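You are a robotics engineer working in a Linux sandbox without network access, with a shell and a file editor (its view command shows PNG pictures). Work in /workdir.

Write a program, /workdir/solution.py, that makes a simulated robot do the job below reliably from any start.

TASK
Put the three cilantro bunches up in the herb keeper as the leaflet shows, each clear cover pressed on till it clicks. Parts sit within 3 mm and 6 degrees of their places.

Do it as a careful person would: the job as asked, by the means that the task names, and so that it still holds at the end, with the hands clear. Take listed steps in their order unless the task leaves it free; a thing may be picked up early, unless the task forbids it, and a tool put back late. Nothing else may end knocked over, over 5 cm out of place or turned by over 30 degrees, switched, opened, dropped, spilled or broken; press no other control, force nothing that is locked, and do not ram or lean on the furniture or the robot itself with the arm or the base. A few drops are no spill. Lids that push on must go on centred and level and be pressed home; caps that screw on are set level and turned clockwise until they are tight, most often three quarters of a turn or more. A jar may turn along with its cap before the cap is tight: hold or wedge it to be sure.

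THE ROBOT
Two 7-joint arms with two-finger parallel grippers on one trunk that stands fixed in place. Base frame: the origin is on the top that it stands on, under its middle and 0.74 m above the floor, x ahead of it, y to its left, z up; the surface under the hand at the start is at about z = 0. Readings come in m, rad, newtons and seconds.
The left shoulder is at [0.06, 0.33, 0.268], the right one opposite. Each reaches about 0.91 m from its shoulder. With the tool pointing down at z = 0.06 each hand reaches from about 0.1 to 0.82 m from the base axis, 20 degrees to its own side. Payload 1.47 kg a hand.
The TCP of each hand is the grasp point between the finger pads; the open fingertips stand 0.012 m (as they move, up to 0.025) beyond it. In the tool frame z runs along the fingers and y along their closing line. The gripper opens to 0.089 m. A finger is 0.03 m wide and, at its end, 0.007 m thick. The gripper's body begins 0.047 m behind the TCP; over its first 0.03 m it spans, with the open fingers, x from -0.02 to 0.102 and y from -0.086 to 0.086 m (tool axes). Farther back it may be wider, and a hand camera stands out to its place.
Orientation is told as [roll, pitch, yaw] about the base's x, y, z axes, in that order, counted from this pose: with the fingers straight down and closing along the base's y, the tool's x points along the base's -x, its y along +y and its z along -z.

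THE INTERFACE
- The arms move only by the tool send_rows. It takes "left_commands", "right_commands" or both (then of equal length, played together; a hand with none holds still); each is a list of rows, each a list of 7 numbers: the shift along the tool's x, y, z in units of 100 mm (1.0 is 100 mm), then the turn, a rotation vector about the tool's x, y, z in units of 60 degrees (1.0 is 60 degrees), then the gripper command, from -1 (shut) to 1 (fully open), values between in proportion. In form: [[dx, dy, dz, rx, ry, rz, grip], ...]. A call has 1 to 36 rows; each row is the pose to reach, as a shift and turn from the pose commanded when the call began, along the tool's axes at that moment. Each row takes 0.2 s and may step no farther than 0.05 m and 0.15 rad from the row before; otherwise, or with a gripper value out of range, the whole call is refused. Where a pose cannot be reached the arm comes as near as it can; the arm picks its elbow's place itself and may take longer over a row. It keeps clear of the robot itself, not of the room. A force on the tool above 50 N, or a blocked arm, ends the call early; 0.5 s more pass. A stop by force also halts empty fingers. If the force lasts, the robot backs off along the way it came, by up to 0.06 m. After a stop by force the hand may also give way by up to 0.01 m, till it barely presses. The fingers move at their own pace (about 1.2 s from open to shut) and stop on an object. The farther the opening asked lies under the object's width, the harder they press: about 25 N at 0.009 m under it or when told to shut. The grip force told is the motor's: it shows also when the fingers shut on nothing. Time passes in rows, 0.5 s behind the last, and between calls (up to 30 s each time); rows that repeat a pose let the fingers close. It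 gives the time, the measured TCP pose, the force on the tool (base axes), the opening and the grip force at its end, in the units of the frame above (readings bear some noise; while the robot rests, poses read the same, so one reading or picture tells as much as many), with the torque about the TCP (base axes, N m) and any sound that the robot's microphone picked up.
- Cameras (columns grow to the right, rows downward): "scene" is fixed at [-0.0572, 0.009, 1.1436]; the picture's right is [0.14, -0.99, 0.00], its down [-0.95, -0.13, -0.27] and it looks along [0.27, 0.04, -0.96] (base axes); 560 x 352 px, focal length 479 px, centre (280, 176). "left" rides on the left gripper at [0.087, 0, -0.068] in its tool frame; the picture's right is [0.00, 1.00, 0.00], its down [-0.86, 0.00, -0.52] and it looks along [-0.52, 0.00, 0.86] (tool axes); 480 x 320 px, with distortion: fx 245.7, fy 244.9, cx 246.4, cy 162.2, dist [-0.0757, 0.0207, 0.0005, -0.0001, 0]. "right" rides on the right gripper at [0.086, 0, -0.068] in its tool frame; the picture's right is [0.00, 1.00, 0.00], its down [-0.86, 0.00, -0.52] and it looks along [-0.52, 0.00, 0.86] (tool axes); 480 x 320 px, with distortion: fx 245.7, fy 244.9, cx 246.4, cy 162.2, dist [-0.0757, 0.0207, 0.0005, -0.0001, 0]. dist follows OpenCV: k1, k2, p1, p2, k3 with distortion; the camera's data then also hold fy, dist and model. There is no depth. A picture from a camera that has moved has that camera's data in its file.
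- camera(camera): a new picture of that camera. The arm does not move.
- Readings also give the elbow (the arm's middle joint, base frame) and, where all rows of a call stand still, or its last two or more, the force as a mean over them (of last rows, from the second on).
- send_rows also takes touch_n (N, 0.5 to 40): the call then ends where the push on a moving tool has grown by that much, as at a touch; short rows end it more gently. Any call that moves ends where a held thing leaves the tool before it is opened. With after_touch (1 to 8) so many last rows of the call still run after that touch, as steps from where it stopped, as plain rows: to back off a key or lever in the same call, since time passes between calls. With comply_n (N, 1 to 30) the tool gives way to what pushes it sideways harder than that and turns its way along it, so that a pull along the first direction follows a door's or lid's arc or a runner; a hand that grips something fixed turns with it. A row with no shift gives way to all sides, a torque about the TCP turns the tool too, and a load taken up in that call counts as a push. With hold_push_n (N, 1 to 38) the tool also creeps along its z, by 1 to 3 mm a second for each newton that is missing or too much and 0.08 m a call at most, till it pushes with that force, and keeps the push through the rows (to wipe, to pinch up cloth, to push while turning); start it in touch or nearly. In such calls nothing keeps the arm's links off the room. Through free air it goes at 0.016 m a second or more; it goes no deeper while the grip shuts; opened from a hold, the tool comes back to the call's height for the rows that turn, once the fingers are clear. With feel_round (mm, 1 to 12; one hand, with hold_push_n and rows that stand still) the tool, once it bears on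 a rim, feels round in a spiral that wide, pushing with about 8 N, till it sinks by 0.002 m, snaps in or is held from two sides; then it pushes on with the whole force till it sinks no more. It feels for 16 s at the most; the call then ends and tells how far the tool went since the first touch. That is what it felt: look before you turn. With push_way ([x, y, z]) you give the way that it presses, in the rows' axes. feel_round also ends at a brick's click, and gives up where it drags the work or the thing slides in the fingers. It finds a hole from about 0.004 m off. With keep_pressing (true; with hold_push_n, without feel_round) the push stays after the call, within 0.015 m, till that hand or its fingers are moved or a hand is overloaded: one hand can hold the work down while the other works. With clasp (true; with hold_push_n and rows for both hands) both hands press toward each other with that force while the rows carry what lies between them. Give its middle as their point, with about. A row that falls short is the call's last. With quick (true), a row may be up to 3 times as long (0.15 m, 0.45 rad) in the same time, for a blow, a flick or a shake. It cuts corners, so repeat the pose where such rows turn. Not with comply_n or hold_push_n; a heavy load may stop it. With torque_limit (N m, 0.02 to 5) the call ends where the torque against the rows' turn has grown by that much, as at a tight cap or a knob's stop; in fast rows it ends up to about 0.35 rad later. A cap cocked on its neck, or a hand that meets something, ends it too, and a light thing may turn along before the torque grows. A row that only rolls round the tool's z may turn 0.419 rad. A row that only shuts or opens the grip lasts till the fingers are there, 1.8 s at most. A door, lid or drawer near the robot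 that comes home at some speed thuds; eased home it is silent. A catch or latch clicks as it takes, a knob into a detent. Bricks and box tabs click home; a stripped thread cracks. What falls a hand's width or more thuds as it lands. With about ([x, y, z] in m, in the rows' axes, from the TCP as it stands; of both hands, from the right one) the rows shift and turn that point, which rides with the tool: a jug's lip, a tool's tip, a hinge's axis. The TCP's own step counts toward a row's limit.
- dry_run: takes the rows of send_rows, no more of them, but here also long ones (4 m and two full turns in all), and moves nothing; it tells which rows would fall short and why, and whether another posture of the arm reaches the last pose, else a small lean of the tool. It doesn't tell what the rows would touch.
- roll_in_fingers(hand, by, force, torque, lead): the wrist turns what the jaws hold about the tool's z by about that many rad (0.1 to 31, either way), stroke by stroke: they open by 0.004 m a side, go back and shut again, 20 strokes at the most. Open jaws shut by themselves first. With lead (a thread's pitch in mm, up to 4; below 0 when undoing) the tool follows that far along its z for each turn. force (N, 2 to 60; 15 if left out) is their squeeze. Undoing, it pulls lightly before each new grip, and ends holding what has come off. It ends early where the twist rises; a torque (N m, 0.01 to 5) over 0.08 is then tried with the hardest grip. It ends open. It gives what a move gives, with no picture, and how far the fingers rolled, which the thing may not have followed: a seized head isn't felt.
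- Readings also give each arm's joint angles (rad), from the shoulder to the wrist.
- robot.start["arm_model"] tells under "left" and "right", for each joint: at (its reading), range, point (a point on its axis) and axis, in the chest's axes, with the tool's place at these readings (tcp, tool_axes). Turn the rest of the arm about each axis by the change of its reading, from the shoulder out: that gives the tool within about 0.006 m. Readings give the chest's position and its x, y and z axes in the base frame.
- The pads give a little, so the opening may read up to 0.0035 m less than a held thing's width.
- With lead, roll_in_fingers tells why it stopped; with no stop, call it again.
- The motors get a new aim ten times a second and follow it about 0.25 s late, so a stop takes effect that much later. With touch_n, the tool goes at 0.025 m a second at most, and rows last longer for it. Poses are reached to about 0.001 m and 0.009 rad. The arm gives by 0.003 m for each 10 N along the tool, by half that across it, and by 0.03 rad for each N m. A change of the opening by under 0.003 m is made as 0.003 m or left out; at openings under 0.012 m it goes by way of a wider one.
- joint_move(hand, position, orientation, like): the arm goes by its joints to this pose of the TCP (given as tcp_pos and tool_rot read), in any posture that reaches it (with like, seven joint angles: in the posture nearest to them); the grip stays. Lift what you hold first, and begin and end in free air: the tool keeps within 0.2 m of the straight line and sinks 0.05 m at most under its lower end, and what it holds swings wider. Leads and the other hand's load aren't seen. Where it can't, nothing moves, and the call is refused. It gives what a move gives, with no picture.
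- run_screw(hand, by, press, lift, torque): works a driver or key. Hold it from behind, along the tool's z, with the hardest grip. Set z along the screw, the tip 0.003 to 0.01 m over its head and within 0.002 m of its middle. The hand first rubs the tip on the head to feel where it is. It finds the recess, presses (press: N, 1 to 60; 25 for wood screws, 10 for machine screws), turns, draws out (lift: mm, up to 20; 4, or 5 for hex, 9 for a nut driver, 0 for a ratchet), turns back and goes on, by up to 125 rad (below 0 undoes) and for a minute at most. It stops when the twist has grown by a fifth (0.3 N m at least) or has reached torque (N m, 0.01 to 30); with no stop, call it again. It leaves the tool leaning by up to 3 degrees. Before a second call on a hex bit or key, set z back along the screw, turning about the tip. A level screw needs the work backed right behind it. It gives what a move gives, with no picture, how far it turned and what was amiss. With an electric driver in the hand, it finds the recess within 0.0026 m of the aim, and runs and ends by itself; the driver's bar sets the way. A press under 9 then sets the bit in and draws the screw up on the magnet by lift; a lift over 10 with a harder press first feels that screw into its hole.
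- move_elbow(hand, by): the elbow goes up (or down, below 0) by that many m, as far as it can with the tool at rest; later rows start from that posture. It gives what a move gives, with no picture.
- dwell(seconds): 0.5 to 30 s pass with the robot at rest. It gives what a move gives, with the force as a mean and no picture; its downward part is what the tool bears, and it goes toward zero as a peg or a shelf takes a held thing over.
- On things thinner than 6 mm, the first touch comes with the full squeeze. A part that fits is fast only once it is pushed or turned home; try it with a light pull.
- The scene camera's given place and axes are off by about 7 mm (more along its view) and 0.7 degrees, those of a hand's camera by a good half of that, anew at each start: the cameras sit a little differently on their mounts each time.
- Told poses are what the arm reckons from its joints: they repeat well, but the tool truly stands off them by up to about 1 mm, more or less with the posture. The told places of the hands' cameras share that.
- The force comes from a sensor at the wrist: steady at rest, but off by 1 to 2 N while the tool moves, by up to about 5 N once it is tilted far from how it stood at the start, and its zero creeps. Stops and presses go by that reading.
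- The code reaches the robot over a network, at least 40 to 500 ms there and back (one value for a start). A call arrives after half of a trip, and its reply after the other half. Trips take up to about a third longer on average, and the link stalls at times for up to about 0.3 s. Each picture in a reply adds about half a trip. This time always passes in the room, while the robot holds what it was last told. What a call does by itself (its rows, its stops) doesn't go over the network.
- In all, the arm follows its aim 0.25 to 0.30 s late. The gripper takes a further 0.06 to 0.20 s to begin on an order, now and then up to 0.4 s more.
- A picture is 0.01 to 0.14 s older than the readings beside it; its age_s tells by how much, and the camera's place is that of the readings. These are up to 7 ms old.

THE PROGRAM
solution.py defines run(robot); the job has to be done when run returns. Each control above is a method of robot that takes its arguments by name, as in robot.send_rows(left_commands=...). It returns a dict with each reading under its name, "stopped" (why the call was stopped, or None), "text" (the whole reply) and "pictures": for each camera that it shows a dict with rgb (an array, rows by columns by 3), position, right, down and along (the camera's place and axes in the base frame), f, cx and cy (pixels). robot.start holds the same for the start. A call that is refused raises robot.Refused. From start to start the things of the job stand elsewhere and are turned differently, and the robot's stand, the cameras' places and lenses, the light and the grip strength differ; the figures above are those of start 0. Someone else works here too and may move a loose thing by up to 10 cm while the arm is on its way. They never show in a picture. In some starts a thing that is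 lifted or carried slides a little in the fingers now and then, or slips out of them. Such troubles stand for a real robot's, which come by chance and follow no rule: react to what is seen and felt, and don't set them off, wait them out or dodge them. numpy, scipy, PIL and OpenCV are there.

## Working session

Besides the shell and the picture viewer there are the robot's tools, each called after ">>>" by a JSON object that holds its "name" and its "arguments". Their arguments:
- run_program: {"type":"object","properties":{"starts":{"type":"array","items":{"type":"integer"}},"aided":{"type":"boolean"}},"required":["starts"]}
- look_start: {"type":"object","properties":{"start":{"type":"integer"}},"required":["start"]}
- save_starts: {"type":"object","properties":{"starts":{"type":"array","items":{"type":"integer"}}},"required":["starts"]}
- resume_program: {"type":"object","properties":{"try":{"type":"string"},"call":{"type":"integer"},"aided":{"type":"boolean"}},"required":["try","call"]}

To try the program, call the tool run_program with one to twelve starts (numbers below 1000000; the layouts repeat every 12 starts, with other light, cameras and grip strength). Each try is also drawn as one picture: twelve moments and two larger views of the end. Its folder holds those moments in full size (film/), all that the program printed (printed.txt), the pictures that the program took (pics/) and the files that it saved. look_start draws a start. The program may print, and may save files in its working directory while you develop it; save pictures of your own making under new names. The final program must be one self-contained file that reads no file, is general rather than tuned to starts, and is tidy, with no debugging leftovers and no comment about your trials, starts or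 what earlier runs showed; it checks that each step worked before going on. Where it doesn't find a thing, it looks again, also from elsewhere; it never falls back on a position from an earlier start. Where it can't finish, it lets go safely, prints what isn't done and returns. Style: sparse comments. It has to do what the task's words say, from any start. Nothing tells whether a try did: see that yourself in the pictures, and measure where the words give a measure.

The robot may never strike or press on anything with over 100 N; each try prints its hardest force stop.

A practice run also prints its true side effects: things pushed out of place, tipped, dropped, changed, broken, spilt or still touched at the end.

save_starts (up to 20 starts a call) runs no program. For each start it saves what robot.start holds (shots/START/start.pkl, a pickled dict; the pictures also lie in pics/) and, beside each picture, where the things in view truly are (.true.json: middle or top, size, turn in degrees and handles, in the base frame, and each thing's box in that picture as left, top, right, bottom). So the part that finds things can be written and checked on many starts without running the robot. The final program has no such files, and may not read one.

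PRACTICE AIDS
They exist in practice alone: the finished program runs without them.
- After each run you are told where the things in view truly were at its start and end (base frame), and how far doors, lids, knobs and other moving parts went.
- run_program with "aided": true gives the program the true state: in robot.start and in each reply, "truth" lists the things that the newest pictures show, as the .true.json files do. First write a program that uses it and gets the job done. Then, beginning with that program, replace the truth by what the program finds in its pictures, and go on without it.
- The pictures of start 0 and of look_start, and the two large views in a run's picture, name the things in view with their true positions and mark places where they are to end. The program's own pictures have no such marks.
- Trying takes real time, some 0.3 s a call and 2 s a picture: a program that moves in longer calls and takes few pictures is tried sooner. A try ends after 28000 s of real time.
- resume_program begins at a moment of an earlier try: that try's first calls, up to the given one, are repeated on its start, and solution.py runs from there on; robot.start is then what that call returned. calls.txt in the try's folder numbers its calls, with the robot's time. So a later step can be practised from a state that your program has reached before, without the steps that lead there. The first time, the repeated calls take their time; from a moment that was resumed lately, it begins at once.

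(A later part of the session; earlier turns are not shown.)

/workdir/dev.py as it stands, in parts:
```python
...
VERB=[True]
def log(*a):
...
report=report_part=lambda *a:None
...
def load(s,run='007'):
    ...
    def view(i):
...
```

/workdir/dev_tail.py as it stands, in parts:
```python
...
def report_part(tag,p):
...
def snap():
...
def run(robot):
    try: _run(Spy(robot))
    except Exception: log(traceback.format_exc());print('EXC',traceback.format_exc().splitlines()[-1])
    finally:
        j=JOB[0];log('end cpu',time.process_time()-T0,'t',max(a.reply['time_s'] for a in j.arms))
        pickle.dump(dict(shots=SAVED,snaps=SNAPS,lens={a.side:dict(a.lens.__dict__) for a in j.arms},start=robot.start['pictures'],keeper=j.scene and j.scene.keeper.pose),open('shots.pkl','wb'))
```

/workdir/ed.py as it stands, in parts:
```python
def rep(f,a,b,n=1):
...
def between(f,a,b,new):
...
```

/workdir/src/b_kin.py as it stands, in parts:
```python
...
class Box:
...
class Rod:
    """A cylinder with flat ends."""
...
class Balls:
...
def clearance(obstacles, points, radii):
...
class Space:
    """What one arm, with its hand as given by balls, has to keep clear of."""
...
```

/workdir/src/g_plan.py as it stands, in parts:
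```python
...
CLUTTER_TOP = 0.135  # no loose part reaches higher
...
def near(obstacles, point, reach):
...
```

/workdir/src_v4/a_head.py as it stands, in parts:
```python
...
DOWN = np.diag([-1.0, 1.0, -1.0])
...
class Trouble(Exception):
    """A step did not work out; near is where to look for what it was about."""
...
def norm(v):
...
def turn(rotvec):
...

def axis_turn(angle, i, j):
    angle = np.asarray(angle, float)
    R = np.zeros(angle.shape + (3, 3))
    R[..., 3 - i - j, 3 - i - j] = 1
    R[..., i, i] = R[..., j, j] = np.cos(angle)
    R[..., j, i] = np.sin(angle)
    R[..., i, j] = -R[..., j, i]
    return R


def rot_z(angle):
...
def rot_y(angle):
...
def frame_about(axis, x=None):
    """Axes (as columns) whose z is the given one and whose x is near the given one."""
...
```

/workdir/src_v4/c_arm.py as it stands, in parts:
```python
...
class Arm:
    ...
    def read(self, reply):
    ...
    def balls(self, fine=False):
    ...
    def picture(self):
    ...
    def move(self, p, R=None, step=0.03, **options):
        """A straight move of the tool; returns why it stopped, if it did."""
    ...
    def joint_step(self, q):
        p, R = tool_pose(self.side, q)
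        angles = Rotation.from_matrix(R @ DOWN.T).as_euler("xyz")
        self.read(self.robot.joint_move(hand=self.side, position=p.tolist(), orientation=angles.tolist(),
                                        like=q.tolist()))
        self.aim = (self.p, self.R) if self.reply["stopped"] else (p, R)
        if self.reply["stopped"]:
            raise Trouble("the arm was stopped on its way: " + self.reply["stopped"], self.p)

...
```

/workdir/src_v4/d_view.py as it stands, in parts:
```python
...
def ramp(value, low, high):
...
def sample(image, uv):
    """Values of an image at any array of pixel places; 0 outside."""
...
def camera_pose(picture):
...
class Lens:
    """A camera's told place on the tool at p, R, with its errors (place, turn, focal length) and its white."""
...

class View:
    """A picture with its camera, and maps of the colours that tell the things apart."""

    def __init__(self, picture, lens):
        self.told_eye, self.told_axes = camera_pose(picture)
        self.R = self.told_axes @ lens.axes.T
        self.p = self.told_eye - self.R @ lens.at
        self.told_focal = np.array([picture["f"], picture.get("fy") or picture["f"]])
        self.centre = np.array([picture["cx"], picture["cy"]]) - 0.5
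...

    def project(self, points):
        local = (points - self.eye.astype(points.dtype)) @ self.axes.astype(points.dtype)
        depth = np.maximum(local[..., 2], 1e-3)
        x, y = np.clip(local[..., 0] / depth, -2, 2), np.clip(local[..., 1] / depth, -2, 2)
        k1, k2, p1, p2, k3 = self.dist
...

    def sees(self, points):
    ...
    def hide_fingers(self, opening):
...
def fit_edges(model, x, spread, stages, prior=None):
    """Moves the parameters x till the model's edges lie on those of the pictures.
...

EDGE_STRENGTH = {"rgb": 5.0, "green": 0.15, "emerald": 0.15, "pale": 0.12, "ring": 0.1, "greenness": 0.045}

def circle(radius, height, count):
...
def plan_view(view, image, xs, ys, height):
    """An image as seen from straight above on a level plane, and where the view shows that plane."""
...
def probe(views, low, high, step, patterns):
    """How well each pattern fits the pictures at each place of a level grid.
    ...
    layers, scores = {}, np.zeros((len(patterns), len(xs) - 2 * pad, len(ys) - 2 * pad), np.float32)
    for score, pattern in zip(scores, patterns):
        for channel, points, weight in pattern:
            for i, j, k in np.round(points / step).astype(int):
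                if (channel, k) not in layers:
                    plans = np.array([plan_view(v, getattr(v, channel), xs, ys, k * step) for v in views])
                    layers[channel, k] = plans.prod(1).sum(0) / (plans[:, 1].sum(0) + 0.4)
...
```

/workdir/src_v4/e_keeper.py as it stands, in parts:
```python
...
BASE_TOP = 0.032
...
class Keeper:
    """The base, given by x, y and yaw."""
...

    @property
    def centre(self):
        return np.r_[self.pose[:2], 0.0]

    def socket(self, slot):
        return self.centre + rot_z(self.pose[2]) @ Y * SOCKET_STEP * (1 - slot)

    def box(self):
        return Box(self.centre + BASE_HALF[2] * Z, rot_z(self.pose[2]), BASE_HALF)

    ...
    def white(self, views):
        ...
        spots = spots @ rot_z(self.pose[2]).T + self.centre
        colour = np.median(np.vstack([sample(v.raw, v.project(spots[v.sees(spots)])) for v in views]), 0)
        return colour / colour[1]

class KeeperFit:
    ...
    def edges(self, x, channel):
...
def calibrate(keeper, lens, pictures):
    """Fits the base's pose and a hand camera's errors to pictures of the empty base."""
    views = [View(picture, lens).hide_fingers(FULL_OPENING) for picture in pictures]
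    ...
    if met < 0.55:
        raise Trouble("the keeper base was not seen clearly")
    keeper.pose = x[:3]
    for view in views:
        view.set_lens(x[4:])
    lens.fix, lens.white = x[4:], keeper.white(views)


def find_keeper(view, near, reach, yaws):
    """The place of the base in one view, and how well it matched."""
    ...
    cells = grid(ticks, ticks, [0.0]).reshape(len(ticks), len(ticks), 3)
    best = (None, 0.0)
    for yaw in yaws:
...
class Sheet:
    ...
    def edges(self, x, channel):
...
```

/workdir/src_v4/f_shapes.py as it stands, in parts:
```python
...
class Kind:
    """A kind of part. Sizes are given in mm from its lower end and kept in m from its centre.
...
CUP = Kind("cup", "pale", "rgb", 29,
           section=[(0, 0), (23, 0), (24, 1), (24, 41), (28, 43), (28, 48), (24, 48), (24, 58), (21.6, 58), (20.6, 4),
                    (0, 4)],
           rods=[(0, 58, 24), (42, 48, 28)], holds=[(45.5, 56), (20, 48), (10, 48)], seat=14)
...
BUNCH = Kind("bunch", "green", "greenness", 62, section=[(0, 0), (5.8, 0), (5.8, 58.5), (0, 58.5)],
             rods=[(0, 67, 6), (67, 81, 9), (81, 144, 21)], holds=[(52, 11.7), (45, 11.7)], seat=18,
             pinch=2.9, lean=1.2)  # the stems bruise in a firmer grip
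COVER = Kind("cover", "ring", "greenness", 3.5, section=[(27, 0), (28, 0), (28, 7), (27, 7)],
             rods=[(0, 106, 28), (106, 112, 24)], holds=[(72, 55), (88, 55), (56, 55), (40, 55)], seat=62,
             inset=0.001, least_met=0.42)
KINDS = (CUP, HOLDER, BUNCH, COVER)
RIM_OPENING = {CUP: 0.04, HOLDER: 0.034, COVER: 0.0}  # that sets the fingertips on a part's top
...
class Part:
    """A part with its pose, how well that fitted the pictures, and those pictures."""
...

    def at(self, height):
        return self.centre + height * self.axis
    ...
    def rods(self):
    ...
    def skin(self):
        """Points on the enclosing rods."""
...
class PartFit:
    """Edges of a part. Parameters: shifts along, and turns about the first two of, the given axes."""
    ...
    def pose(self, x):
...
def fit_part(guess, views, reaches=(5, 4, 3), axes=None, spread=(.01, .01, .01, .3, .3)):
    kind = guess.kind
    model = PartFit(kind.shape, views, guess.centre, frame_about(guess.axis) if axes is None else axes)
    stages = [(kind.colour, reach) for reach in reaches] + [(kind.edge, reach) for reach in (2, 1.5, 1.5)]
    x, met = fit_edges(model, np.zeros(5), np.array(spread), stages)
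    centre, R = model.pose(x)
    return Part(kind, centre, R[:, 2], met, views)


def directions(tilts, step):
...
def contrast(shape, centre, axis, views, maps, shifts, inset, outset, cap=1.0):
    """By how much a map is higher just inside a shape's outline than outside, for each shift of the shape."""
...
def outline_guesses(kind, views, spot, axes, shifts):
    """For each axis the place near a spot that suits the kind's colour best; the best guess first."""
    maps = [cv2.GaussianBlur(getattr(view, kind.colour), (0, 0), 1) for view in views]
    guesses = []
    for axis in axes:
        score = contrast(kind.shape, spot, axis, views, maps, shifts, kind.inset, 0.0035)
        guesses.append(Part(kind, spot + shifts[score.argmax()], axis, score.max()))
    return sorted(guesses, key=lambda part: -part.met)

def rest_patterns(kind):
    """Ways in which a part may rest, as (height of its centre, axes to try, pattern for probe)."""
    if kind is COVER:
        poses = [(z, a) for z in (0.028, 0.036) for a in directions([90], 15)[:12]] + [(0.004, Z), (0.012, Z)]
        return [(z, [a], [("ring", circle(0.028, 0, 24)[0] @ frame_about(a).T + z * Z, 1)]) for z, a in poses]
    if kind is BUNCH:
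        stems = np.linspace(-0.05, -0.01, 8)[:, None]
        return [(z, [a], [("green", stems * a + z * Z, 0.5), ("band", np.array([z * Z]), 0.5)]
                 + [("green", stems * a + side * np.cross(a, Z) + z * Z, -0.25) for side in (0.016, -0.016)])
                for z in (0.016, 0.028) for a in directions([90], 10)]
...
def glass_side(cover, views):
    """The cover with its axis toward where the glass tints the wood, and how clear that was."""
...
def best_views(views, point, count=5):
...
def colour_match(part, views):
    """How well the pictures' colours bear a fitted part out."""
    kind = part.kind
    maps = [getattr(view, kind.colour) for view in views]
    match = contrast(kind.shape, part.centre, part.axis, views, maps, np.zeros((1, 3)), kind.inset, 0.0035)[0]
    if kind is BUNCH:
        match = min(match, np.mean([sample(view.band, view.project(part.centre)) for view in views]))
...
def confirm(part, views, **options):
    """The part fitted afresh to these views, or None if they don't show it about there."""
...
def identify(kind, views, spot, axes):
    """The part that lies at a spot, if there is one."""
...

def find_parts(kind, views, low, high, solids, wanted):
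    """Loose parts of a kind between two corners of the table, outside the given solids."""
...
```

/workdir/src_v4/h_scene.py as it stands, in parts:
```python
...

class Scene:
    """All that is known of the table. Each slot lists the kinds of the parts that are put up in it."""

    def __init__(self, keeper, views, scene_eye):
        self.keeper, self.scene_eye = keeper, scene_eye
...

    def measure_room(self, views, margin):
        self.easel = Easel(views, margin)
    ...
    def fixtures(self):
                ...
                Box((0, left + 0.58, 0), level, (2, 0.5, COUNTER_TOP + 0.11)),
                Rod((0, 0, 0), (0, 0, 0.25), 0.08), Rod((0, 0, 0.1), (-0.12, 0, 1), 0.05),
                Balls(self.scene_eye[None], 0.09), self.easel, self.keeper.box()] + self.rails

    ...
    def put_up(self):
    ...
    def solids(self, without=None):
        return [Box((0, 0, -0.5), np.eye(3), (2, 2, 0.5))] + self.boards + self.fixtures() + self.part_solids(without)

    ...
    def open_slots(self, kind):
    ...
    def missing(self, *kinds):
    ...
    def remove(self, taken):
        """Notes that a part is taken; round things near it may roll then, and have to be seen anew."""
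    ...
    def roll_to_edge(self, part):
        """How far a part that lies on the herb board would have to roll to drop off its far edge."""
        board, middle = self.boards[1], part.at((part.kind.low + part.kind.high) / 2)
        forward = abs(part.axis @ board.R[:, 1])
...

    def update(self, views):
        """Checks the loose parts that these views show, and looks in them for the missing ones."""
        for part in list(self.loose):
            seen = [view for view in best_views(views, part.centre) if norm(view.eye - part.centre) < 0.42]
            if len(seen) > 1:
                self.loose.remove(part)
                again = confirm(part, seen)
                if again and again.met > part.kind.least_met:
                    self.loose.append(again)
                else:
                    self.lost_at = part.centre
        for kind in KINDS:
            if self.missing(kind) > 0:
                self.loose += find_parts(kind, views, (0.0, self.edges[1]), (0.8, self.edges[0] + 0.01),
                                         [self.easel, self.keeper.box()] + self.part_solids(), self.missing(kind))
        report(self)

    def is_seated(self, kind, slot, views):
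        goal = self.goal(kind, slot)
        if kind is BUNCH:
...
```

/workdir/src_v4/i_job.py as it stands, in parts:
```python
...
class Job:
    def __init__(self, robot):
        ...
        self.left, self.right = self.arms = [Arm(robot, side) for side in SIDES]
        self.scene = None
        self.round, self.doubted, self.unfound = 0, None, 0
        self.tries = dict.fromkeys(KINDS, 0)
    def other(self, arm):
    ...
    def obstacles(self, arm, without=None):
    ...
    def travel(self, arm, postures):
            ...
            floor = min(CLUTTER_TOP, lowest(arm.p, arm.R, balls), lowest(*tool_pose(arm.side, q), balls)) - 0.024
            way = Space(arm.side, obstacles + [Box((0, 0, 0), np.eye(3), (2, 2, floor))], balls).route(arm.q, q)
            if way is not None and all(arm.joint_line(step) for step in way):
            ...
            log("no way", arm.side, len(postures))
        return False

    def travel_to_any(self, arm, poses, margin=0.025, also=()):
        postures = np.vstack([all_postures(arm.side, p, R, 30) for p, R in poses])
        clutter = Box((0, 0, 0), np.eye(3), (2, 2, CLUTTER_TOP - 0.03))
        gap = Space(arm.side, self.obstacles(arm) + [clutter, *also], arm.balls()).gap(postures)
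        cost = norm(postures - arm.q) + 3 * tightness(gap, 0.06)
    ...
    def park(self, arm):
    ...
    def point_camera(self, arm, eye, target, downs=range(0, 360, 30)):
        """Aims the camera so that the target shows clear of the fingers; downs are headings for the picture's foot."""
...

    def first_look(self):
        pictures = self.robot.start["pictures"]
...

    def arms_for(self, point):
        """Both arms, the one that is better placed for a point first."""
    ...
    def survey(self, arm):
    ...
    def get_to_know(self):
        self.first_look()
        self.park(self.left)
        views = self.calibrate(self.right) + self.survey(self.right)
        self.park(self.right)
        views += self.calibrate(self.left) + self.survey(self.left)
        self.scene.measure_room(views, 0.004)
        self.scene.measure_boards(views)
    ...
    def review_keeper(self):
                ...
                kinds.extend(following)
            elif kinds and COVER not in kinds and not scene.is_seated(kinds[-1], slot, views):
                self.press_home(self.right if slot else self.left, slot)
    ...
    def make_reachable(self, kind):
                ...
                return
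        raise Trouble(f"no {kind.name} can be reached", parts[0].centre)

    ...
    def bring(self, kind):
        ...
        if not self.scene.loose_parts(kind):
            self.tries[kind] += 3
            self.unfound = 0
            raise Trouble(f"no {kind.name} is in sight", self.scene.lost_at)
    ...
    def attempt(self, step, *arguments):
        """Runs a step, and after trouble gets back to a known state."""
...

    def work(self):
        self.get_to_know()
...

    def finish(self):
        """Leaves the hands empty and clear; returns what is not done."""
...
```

```bash
cd /workdir; cat > p2.py <<'E'
from ed import *
between('d_view.py','class View:','    def project(self','''def colour_map(make):
    """A map of a view that is worked out when it is needed, and kept for the latest views only."""
    return property(lru_cache(maxsize=6)(make))


def disc(size):
    return cv2.getStructuringElement(cv2.MORPH_ELLIPSE, (size, size))


class View:
    """A picture with its camera, and maps of the colours that tell the things apart."""

    def __init__(self, picture, lens):
        self.told_eye, self.told_axes = camera_pose(picture)
        self.R = self.told_axes @ lens.axes.T
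        self.p = self.told_eye - self.R @ lens.at
        self.told_focal = np.array([picture["f"], picture.get("fy") or picture["f"]])
        self.centre = np.array([picture["cx"], picture["cy"]]) - 0.5
        self.dist = picture["dist"] if picture.get("dist") is not None else np.zeros(5)
        self.raw, self.white = picture["rgb"], np.float32(lens.white)
        self.open = np.zeros(self.raw.shape[:2], np.float32)
        self.open[2:-2, 2:-2] = 1
        self.set_lens(lens.fix)

    def set_lens(self, fix):
        self.eye = self.told_eye + self.told_axes @ fix[:3]
        self.axes = self.told_axes @ turn(fix[3:6])
        self.focal = self.told_focal * (1 + fix[6])

    @colour_map
    def rgb(self):
        rgb = np.float32(self.raw) / self.white
        return cv2.GaussianBlur(rgb * np.float32(90 / np.median(rgb[..., 1])), (0, 0), 0.6)

    @colour_map
    def logs(self):
        return cv2.split(np.log(cv2.GaussianBlur(np.float32(self.raw) / self.white, (0, 0), 0.7) + 3))

    @colour_map
    def greenness(self):
        return self.logs[1] - self.logs[0]

    @colour_map
    def blueness(self):
        return self.logs[2] - self.logs[0]

    @colour_map
    def warmth(self):
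        return self.logs[1] - self.logs[2]

    @colour_map
    def shade(self):
        return -2 * (self.logs[0] + self.logs[1])

    @colour_map
    def green(self):
        return ramp(self.greenness, -0.1, 0.2) * ramp(self.warmth, 0.05, 0.2)

    @colour_map
    def emerald(self):
        return self.green * ramp(self.blueness, -0.45, -0.15)

    @colour_map
    def leafy(self):
        return self.green * ramp(self.warmth, 0.45, 0.75)

    @colour_map
    def pale(self):
        return ramp(self.blueness, -0.42, -0.18) * (1 - ramp(self.greenness, 0.08, 0.2))

    @colour_map
    def ruddy(self):
        return ramp(-self.greenness, 0.2, 0.5)

    @colour_map
    def ring(self):
        leafy = cv2.dilate(self.green * ramp(self.warmth, 0.75, 0.95), np.ones((5, 5)))
        narrow = cv2.morphologyEx(self.greenness, cv2.MORPH_TOPHAT, disc(19))
        return ramp(narrow, 0.07, 0.4) * ramp(self.warmth, 0, 0.1) * (1 - leafy)

    @colour_map
    def band(self):
        return ramp(-self.greenness, 0.3, 0.7) * cv2.morphologyEx(self.green, cv2.MORPH_CLOSE, disc(19))

    @colour_map
    def dark_line(self):
        return ramp(cv2.morphologyEx(self.shade, cv2.MORPH_TOPHAT, disc(9)), 0.16, 0.64)

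''')
rep('d_view.py','''"ring": 0.1, "greenness": 0.045}''','''"ring": 0.1, "greenness": 0.045,
                 "shade": 0.14}''')
rep('d_view.py','''    for score, pattern in zip(scores, patterns):
        for channel, points, weight in pattern:
''','''    maps = {channel: [getattr(view, channel) for view in views] for channel in {row[0] for row in sum(patterns, [])}}
    for score, pattern in zip(scores, patterns):
        for channel, points, weight in pattern:
''')
rep('d_view.py','''[plan_view(v, getattr(v, channel), xs, ys, k * step) for v in views]''','''[plan_view(*pair, xs, ys, k * step) for pair in zip(views, maps[channel])]''')
rep('e_keeper.py','''np.vstack([sample(v.raw, v.project(spots[v.sees(spots)])) for v in views]), 0)''','''np.vstack([sample(v.raw, v.project(spots))[v.sees(spots)] for v in views]), 0)''')
rep('e_keeper.py','''        return colour / colour[1]''','''        return colour / max(colour[1], 1)''')
# standing covers
rep('f_shapes.py','''KINDS = (CUP''','''STANDING_COVER = Kind("cover", "shade", "shade", 3.5, rods=[(0, 112, 28)], holds=[(72, 55)], seat=62, inset=0.001,
                      section=[(0, 0), (28, 0), (27.2, 104), (25, 109), (20, 112), (0, 112)], least_met=0.4)
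KINDS = (CUP''')
rep('f_shapes.py','''    def at(self, height):''','''    @property
    def look(self):
        """The kind that it is known by in pictures: of a cover that stands on the table the ring hardly shows."""
        return STANDING_COVER if self.kind is COVER and self.axis[2] > 0.9 and self.centre[2] < 0.025 else self.kind

    def middle(self):
        return self.at((self.kind.low + self.kind.high) / 2)

    def at(self, height):''')
rep('f_shapes.py','''    kind = guess.kind
    model = PartFit(kind.shape, views, guess.centre, frame_about(guess.axis) if axes is None else axes)
    stages = [(kind.colour, reach) for reach in reaches] + [(kind.edge, reach) for reach in (2, 1.5, 1.5)]
    x, met = fit_edges(model, np.zeros(5), np.array(spread), stages)
    centre, R = model.pose(x)
    return Part(kind, centre, R[:, 2], met, views)
''','''    look = guess.look
    model = PartFit(look.shape, views, guess.centre, frame_about(guess.axis) if axes is None else axes)
    stages = [(look.colour, reach) for reach in reaches] + [(look.edge, reach) for reach in (2, 1.5, 1.5)]
    x, met = fit_edges(model, np.zeros(5), np.array(spread), stages)
    centre, R = model.pose(x)
    return Part(guess.kind, centre, R[:, 2], met, views)
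''')
rep('f_shapes.py','''    maps = [cv2.GaussianBlur(getattr(view, kind.colour), (0, 0), 1) for view in views]
    guesses = []
    for axis in axes:
        score = contrast(kind.shape, spot, axis, views, maps, shifts, kind.inset, 0.0035)
''','''    look = Part(kind, spot, axes[0]).look
    maps = [cv2.GaussianBlur(getattr(view, look.colour), (0, 0), 1) for view in views]
    guesses = []
    for axis in axes:
        score = contrast(look.shape, spot, axis, views, maps, shifts, look.inset, 0.0035)
''')
between('f_shapes.py','def rest_patterns(kind):','    if kind is BUNCH:','''def rest_patterns(kind):
    """Ways in which a part may rest, as (height of its centre, axes to try, pattern for probe)."""
    if kind is STANDING_COVER:
        rims = ((0.028, 0, 0.5), (0.026, 0.104, 0.5), (0.018, 0, -0.5), (0.036, 0.104, -0.5))
        return [(z, [Z], [("dark_line", circle(r, z + h, 24)[0], weight) for r, h, weight in rims]) for z in (0.004, 0.012)]
    if kind is COVER:
        return [(z, [a], [("ring", circle(0.028, 0, 24)[0] @ frame_about(a).T + z * Z, 1)])
                for z in (0.028, 0.036) for a in directions([90], 15)[:12]]
''')
rep('f_shapes.py','''    kind = part.kind
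    maps = [getattr(view, kind.colour) for view in views]
    match = contrast(kind.shape, part.centre, part.axis, views, maps, np.zeros((1, 3)), kind.inset, 0.0035)[0]
    if kind is BUNCH:''','''    look = part.look
    maps = [getattr(view, look.colour) for view in views]
    match = contrast(look.shape, part.centre, part.axis, views, maps, np.zeros((1, 3)), look.inset, 0.0035)[0]
    if look is BUNCH:''')
between('f_shapes.py','def find_parts(',None,'''def is_free(part, parts):
    """Whether a part takes up other room than these do."""
    return not any(clearance(other.rods(), part.middle()[None], 0.0) < -0.004
                   or other.kind is part.kind and norm(other.centre - part.centre) < 0.012 for other in parts)


def find_parts(kind, views, low, high, fixtures, known, wanted):
    """Loose parts of a kind between two corners of the table, other than the known ones."""
    parts = []
    for look in (COVER, STANDING_COVER) if kind is COVER else (kind,):
        if len(parts) == wanted:
            break
        rests = rest_patterns(look)
        places, scores = probe(views, low, high, 0.004, [pattern for _, _, pattern in rests])
        spots, score = places + np.array([z for z, _, _ in rests])[scores.argmax(0), None] * Z, scores.max(0)
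        solids = fixtures + [rod for part in known + parts for rod in part.rods()]
        score[clearance(solids, spots[:, None], 0.0) < 0.004] = 0
        for _ in range(wanted + 10):
            i = score.argmax()
            if len(parts) == wanted or score[i] < 0.12:
                break
            seen = best_views(views, spots[i])
            part = identify(kind, seen, spots[i], rests[scores[:, i].argmax()][1]) if len(seen) > 1 else None
            if (part and 0 < part.centre[2] < 0.08 and clearance(solids, part.skin(), 0.0) > -0.012
                    and is_free(part, known + parts)):
                parts.append(part)
                solids = solids + part.rods()
                score[clearance(part.rods(), spots[:, None], 0.0) < (0.002 if kind is COVER else 0.015)] = 0
            score[norm(spots - spots[i]) < 0.022] = 0
    return parts


''')
between('h_scene.py','    def update(self, views):','    def is_seated(','''    def update(self, views):
        """Checks the loose parts that these views show well, and looks in them for the missing ones."""
        for part in list(self.loose):
            seen = [view for view in best_views(views, part.centre)
                    if norm(view.eye - part.centre) < 0.42 and view.sees(part.skin()).mean() > 0.6]
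            if len(seen) > 1:
                self.loose.remove(part)
                again = confirm(part, seen)
                if again and again.met > part.look.least_met and is_free(again, self.loose):
                    self.loose.append(again)
                else:
                    self.lost_at = part.centre
        for kind in KINDS:
            if self.missing(kind) > 0:
                self.loose += find_parts(kind, views, (0.0, self.edges[1]), (0.8, self.edges[0] + 0.01),
                                         [self.easel, self.keeper.box()], self.loose + self.put_up(), self.missing(kind))
        report(self)

''')
rep('h_scene.py','self.boards[1], part.at((part.kind.low + part.kind.high) / 2)','self.boards[1], part.middle()')
rep('c_arm.py','''        angles = Rotation.from_matrix(R @ DOWN.T).as_euler("xyz")
        self.read(self.robot.joint_move(hand=self.side, position=p.tolist(), orientation=angles.tolist(),
                                        like=q.tolist()))''','''        self.read(self.robot.joint_move(hand=self.side, position=p.tolist(), orientation=roll_pitch_yaw(R @ DOWN.T),
                                        like=q.tolist()))''')
rep('a_head.py','''def axis_turn(''','''def roll_pitch_yaw(R):
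    yaw = np.arctan2(R[1, 0], R[0, 0])
    rest = rot_z(-yaw) @ R
    return [float(np.arctan2(-rest[1, 2], rest[1, 1])), float(np.arctan2(-rest[2, 0], rest[0, 0])), float(yaw)]


def axis_turn(''')
E
python3 p2.py; cat > t8.py <<'E'
exec(open('dev.py').read())
for R in list(Rotation.random(200).as_matrix())+[rot_z(1)@rot_y(np.pi/2),rot_y(-np.pi/2)@turn(X*.4)]:
    assert np.abs(Rotation.from_euler('xyz',roll_pitch_yaw(R)).as_matrix()-R).max()<1e-9
def mk(p,d,o):
    l=Lens.__new__(Lens);l.__dict__.update(d);return View(p,l).hide_fingers(o)
for r,c,V,t in pickle.load(open('standing.pkl','rb')):
    V=[mk(*x) for x in V];VERB[0]=False;t0=time.time()
    P=find_parts(COVER,V,(0,-.6),(.8,.45),[],[],3);a=confirm(Part(COVER,c+[.003,-.002,0],Z),V)
    print(r,t,[(((p.centre-c)*1000).round().tolist(),round(p.axis[2],2),round(p.met,2)) for p in P],a and (round(a.met,2),round(float(colour_match(a,V)),2),round(float(glass_side(a,V)[1]),2)),round(time.time()-t0,1))
E
python3 t8.py 2>&1 | sed 's/np.float64//g'
```

```text
015_start1 [167, 168, 169] [([-157.0, -43.0, 36.0], (0.01), 0.74), ([-1.0, 1.0, -0.0], (1.0), 0.59)] (0.58, 0.69, 0.32) 2.1
015_start1 [206, 207, 208] [([-158.0, -43.0, 35.0], (-0.0), 0.78), ([-3.0, -0.0, -0.0], (1.0), 0.57)] (0.56, 0.68, 0.38) 1.4
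015_start1 [230, 231, 232] [([-158.0, -44.0, 34.0], (0.0), 0.66), ([-2.0, -0.0, 3.0], (1.0), 0.57)] (0.56, 0.57, 0.26) 1.8
015_start1 [167, 168] [([-157.0, -43.0, 36.0], (0.01), 0.74), ([-2.0, 2.0, -0.0], (1.0), 0.64)] (0.64, 0.71, 0.28) 1.6
015_start1 [195, 196] [([-158.0, -43.0, 36.0], (0.03), 0.69), ([-0.0, 1.0, -1.0], (1.0), 0.75)] (0.75, 0.68, 0.44) 1.9
015_start7 [6, 7, 8] [([86.0, 142.0, 10.0], (0.01), 0.67), ([-0.0, -1.0, -0.0], (1.0), 0.65), ([-12.0, -86.0, 0.0], (1.0), 0.58)] (0.65, 0.68, 0.59) 1.6
015_start7 [6, 7] [([1.0, -0.0, -1.0], (1.0), 0.67)] (0.67, 0.65, 0.79) 1.0
015_start7 [7, 8, 9] [([96.0, 231.0, 13.0], (-0.0), 0.64), ([-0.0, 4.0, 0.0], (1.0), 0.57), ([13.0, 90.0, -0.0], (1.0), 0.64)] (0.57, 0.46, 0.63) 1.6
015_start7 [7, 8] [([98.0, 231.0, 10.0], (0.01), 0.67), ([11.0, 88.0, -0.0], (1.0), 0.61), ([0.0, 3.0, 0.0], (1.0), 0.58)] (0.57, 0.49, 0.5) 1.5
019_start8 [7, 8, 9] [([35.0, 94.0, 23.0], (-0.01), 0.74), ([88.0, 284.0, 14.0], (0.03), 0.7), ([1.0, 1.0, -1.0], (1.0), 0.52)] (0.52, 0.47, 0.63) 1.6
019_start8 [4, 5] [([3.0, 2.0, 1.0], (1.0), 0.69)] (0.7, 0.59, 0.66) 1.9
024_start18 [124, 125, 126] [([-160.0, -161.0, 33.0], (-0.0), 0.67), ([-0.0, 0.0, 1.0], (1.0), 0.69)] (0.68, 0.57, 0.29) 1.5
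024_start18 [124, 125] [([-160.0, -161.0, 33.0], (-0.01), 0.72), ([-10.0, -3.0, 20.0], (-0.48), 0.5)] (0.75, 0.54, 0.3) 1.3
024_start18 [130, 131] [([-160.0, -161.0, 33.0], (-0.01), 0.69), ([-0.0, 1.0, -0.0], (1.0), 0.77)] (0.77, 0.64, 0.42) 1.9
024_start20 [7, 8, 9] [([34.0, 93.0, 24.0], (-0.0), 0.77), ([1.0, 0.0, 0.0], (1.0), 0.58)] (0.58, 0.46, 0.62) 2.4
024_start20 [74, 75, 76] [([35.0, 93.0, 26.0], (0.01), 0.77), ([0.0, 0.0, 0.0], (1.0), 0.63)] (0.62, 0.48, 0.44) 2.3
024_start20 [7, 8] [([34.0, 93.0, 24.0], (-0.01), 0.77), ([0.0, 1.0, 0.0], (1.0), 0.61)] (0.61, 0.51, 0.58) 1.8
024_start20 [74, 75] [([34.0, 93.0, 25.0], (0.01), 0.74), ([1.0, 0.0, 0.0], (1.0), 0.76)] (0.76, 0.6, 0.61) 2.1
```

```bash
cd /workdir; cat > p3.py <<'E'
from ed import *
rep('f_shapes.py','(COVER, STANDING_COVER) if','(STANDING_COVER, COVER) if')
between('h_scene.py','    def __init__(self, keeper, views','    def measure_room(','''    def __init__(self, scene_eye):
        self.scene_eye, self.keeper, self.lost_at = scene_eye, None, None
        self.edges, self.easel = UNSEEN_EDGES, UNSEEN_ROOM
        self.loose, self.boards, self.rails = [], [], []
        self.slots, self.clicked = [[], [], []], set()

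''')
rep('h_scene.py','''class Scene:''','''UNSEEN_EDGES, UNSEEN_ROOM = (0.42, -0.45), Box((1.25, 0, 0), np.eye(3), (1, 2, 0.29))  # kept clear of at first


def table(top=0.0):
    return Box((0, 0, top - 0.5), np.eye(3), (2, 2, 0.5))


class Scene:''')
rep('h_scene.py','''Rod((0, 0, 0.1), (-0.12, 0, 1), 0.05),
                Balls(self.scene_eye[None], 0.09), self.easel, self.keeper.box()] + self.rails''','''Rod((0, 0, 0.1), (-0.13, 0, 1.1), 0.05),
                Balls(self.scene_eye[None], 0.09), self.easel] + self.rails + ([self.keeper.box()] if self.keeper else [])''')
rep('h_scene.py','[Box((0, 0, -0.5), np.eye(3), (2, 2, 0.5))] + self.boards','[table()] + self.boards')
rep('h_scene.py','''(0.8, self.edges[0] + 0.01),
                                         [self.easel, self.keeper.box()], self.loose + self.put_up(), self.missing(kind))''','''(0.8, self.edges[0] + 0.01),
                                         [table(-0.006), self.easel, self.keeper.box()], self.loose + self.put_up(),
                                         self.missing(kind))''')
rep('i_job.py','        self.scene = None\n','        self.scene = Scene(np.array(robot.start["pictures"]["scene"]["position"]))\n')
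rep('i_job.py','[Box((0, 0, 0), np.eye(3), (2, 2, floor))]','[table(floor)]')
rep('i_job.py','''        clutter = Box((0, 0, 0), np.eye(3), (2, 2, CLUTTER_TOP - 0.03))
        gap = Space(arm.side, self.obstacles(arm) + [clutter, *also], arm.balls()).gap(postures)''','''        gap = Space(arm.side, self.obstacles(arm) + [table(CLUTTER_TOP - 0.03), *also], arm.balls()).gap(postures)''')
between('i_job.py','    def first_look(self):','    def arms_for(','''    def find_base(self, arm):
        """Looks down on the table's middle, then on other spots, till the keeper base shows; returns that picture."""
        for spot in np.array([(0.35, 0, 0), (0.3, 0.15 * arm.outward, 0), (0.3, -0.15 * arm.outward, 0), (0.5, 0, 0)]):
            if self.point_camera(arm, spot + [-0.08, 0, 0.52], spot, (-20, 0, 20, 160, 180, 200)):
                picture = arm.picture()
                view = View(picture, arm.lens)
                pose, match = find_keeper(view, spot, (0.16, 0.24), np.radians(np.arange(-90, 90, 4)))
                log("keeper", pose, match)
                if match > 0.72:
                    self.scene.keeper = Keeper(pose)
                    arm.lens.white = self.scene.keeper.white([view])
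                    return picture
        raise Trouble("the keeper base was not found")

    def first_look(self):
        """Finds the base, the leaflet and the table's sides from high above."""
        for arm in self.arms:
            arm.move(np.r_[arm.p[:2], max(arm.p[2], 0.38)])
        views = []
        for arm in self.arms[::-1]:
            self.park(self.other(arm))
            views.append(View(self.find_base(arm), arm.lens).hide_fingers(arm.opening))
            spot = np.array([0.42, 0.36 * arm.outward, 0])
            if self.point_camera(arm, np.array([0.3, 0.28 * arm.outward, 0.52]), spot):
                views.append(self.view(arm, spot))
        self.scene.measure_room(views, 0.02)
        return views

    def calibrate(self, arm):
        """Fits the arm's camera to the empty base, seen from all round; returns those views."""
        keeper = self.scene.keeper
        self.park(self.other(arm))
        for shift in np.array([(0, 0, 0), (-0.03, 0, 0.02), (0.02, 0, -0.01)]):
            pictures = []
            for x, y, z, down in ((-0.09, 0, 0.22, 0), (0, 0.09, 0.23, -90), (0, -0.09, 0.23, 90), (0.04, 0, 0.32, 0)):
                eye, downs = keeper.centre + shift + [x, y * arm.outward, z], down * arm.outward + np.arange(-30, 31, 15)
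                if self.point_camera(arm, eye, keeper.centre + BASE_TOP * Z, downs):
                    pictures.append(arm.picture())
            if len(pictures) > 1:
                keeper.pose = find_keeper(View(pictures[0], arm.lens), keeper.pose, (0.12, 0.12),
                                          keeper.pose[2] + np.radians(np.arange(-20, 21, 2)))[0]
                if calibrate(keeper, arm.lens, pictures):
                    return [View(picture, arm.lens).hide_fingers(arm.opening) for picture in pictures]
        raise Trouble("the keeper base was not seen clearly")

''')
rep('e_keeper.py','''    """Fits the base's pose and a hand camera's errors to pictures of the empty base."""''','''    """Fits the base's pose and a hand camera's errors to pictures of the empty base; returns whether that worked."""''')
rep('e_keeper.py','''        raise Trouble("the keeper base was not seen clearly")
''','''        return False
''')
rep('e_keeper.py','''    lens.fix, lens.white = x[4:], keeper.white(views)
''','''    lens.fix, lens.white = x[4:], keeper.white(views)
    return True
''')
rep('e_keeper.py','best = (None, 0.0)','best = (np.r_[near[:2], 0.0], 0.0)')
rep('i_job.py','''        self.park(self.left)
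        views = self.calibrate(self.right) + self.survey(self.right)
        self.park(self.right)
        views += self.calibrate(self.left) + self.survey(self.left)
''','''        views = [view for arm in self.arms for view in self.calibrate(arm) + self.survey(arm)]
        self.scene.lost_at = self.scene.keeper.centre
''')
rep('i_job.py','''        self.scene.measure_room(views, 0.02)
        return views
''','''        self.scene.measure_room(views, 0.02)
''')
rep('i_job.py','''        raise Trouble(f"no {kind.name} can be reached", parts[0].centre)''','''        self.tries[kind] += 3
        raise Trouble(f"no {kind.name} can be reached", parts[0].centre)''')
rep('i_job.py','elif kinds and COVER not in kinds and not scene.is_seated','elif kinds and not scene.is_seated')
between('i_job.py','    def work(self):','    def finish(','''    def put_all_up(self):
        while kind := next((kind for kind in KINDS if self.scene.open_slots(kind) and self.tries[kind] < 12), None):
            if kind is BUNCH and not self.tries[kind]:
                self.attempt(self.secure_cover)
            self.tries[kind] += 1
            self.attempt(self.bring, kind)

    def work(self):
        self.get_to_know()
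        self.attempt(self.search, self.scene.keeper.centre)
        self.put_all_up()
        self.attempt(self.review_keeper)
        self.put_all_up()

''')
E
python3 p3.py; sed -i 's/keeper=j.scene and j.scene.keeper.pose/keeper=j.scene.keeper and j.scene.keeper.pose/' dev_tail.py
sed -i "s/j=JOB\[0\];log('end cpu',time.process_time()-T0,/import resource;j=JOB[0];log('end cpu',time.process_time()-T0,'MB',resource.getrusage(0).ru_maxrss\/\/1024,/" dev_tail.py
cat > x1.py <<'E'
def _w(s):
    s.get_to_know();snap()
    for p in s.scene.loose: report_part('found',p)
    print(len(s.scene.loose),'found')
Job.work=_w
E
./mk.sh x1.py; grep -n "table\b" src/*.py | grep -v '"""\|#' | head -20
```

```text
src/h_scene.py:6:def table(top=0.0):
src/h_scene.py:49:        return [table()] + self.boards + self.fixtures() + self.part_solids(without)
src/h_scene.py:93:                                         [table(-0.006), self.easel, self.keeper.box()], self.loose + self.put_up(),
src/i_job.py:24:            way = Space(arm.side, obstacles + [table(floor)], balls).route(arm.q, q)
src/i_job.py:34:        gap = Space(arm.side, self.obstacles(arm) + [table(CLUTTER_TOP - 0.03), *also], arm.balls()).gap(postures)
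```

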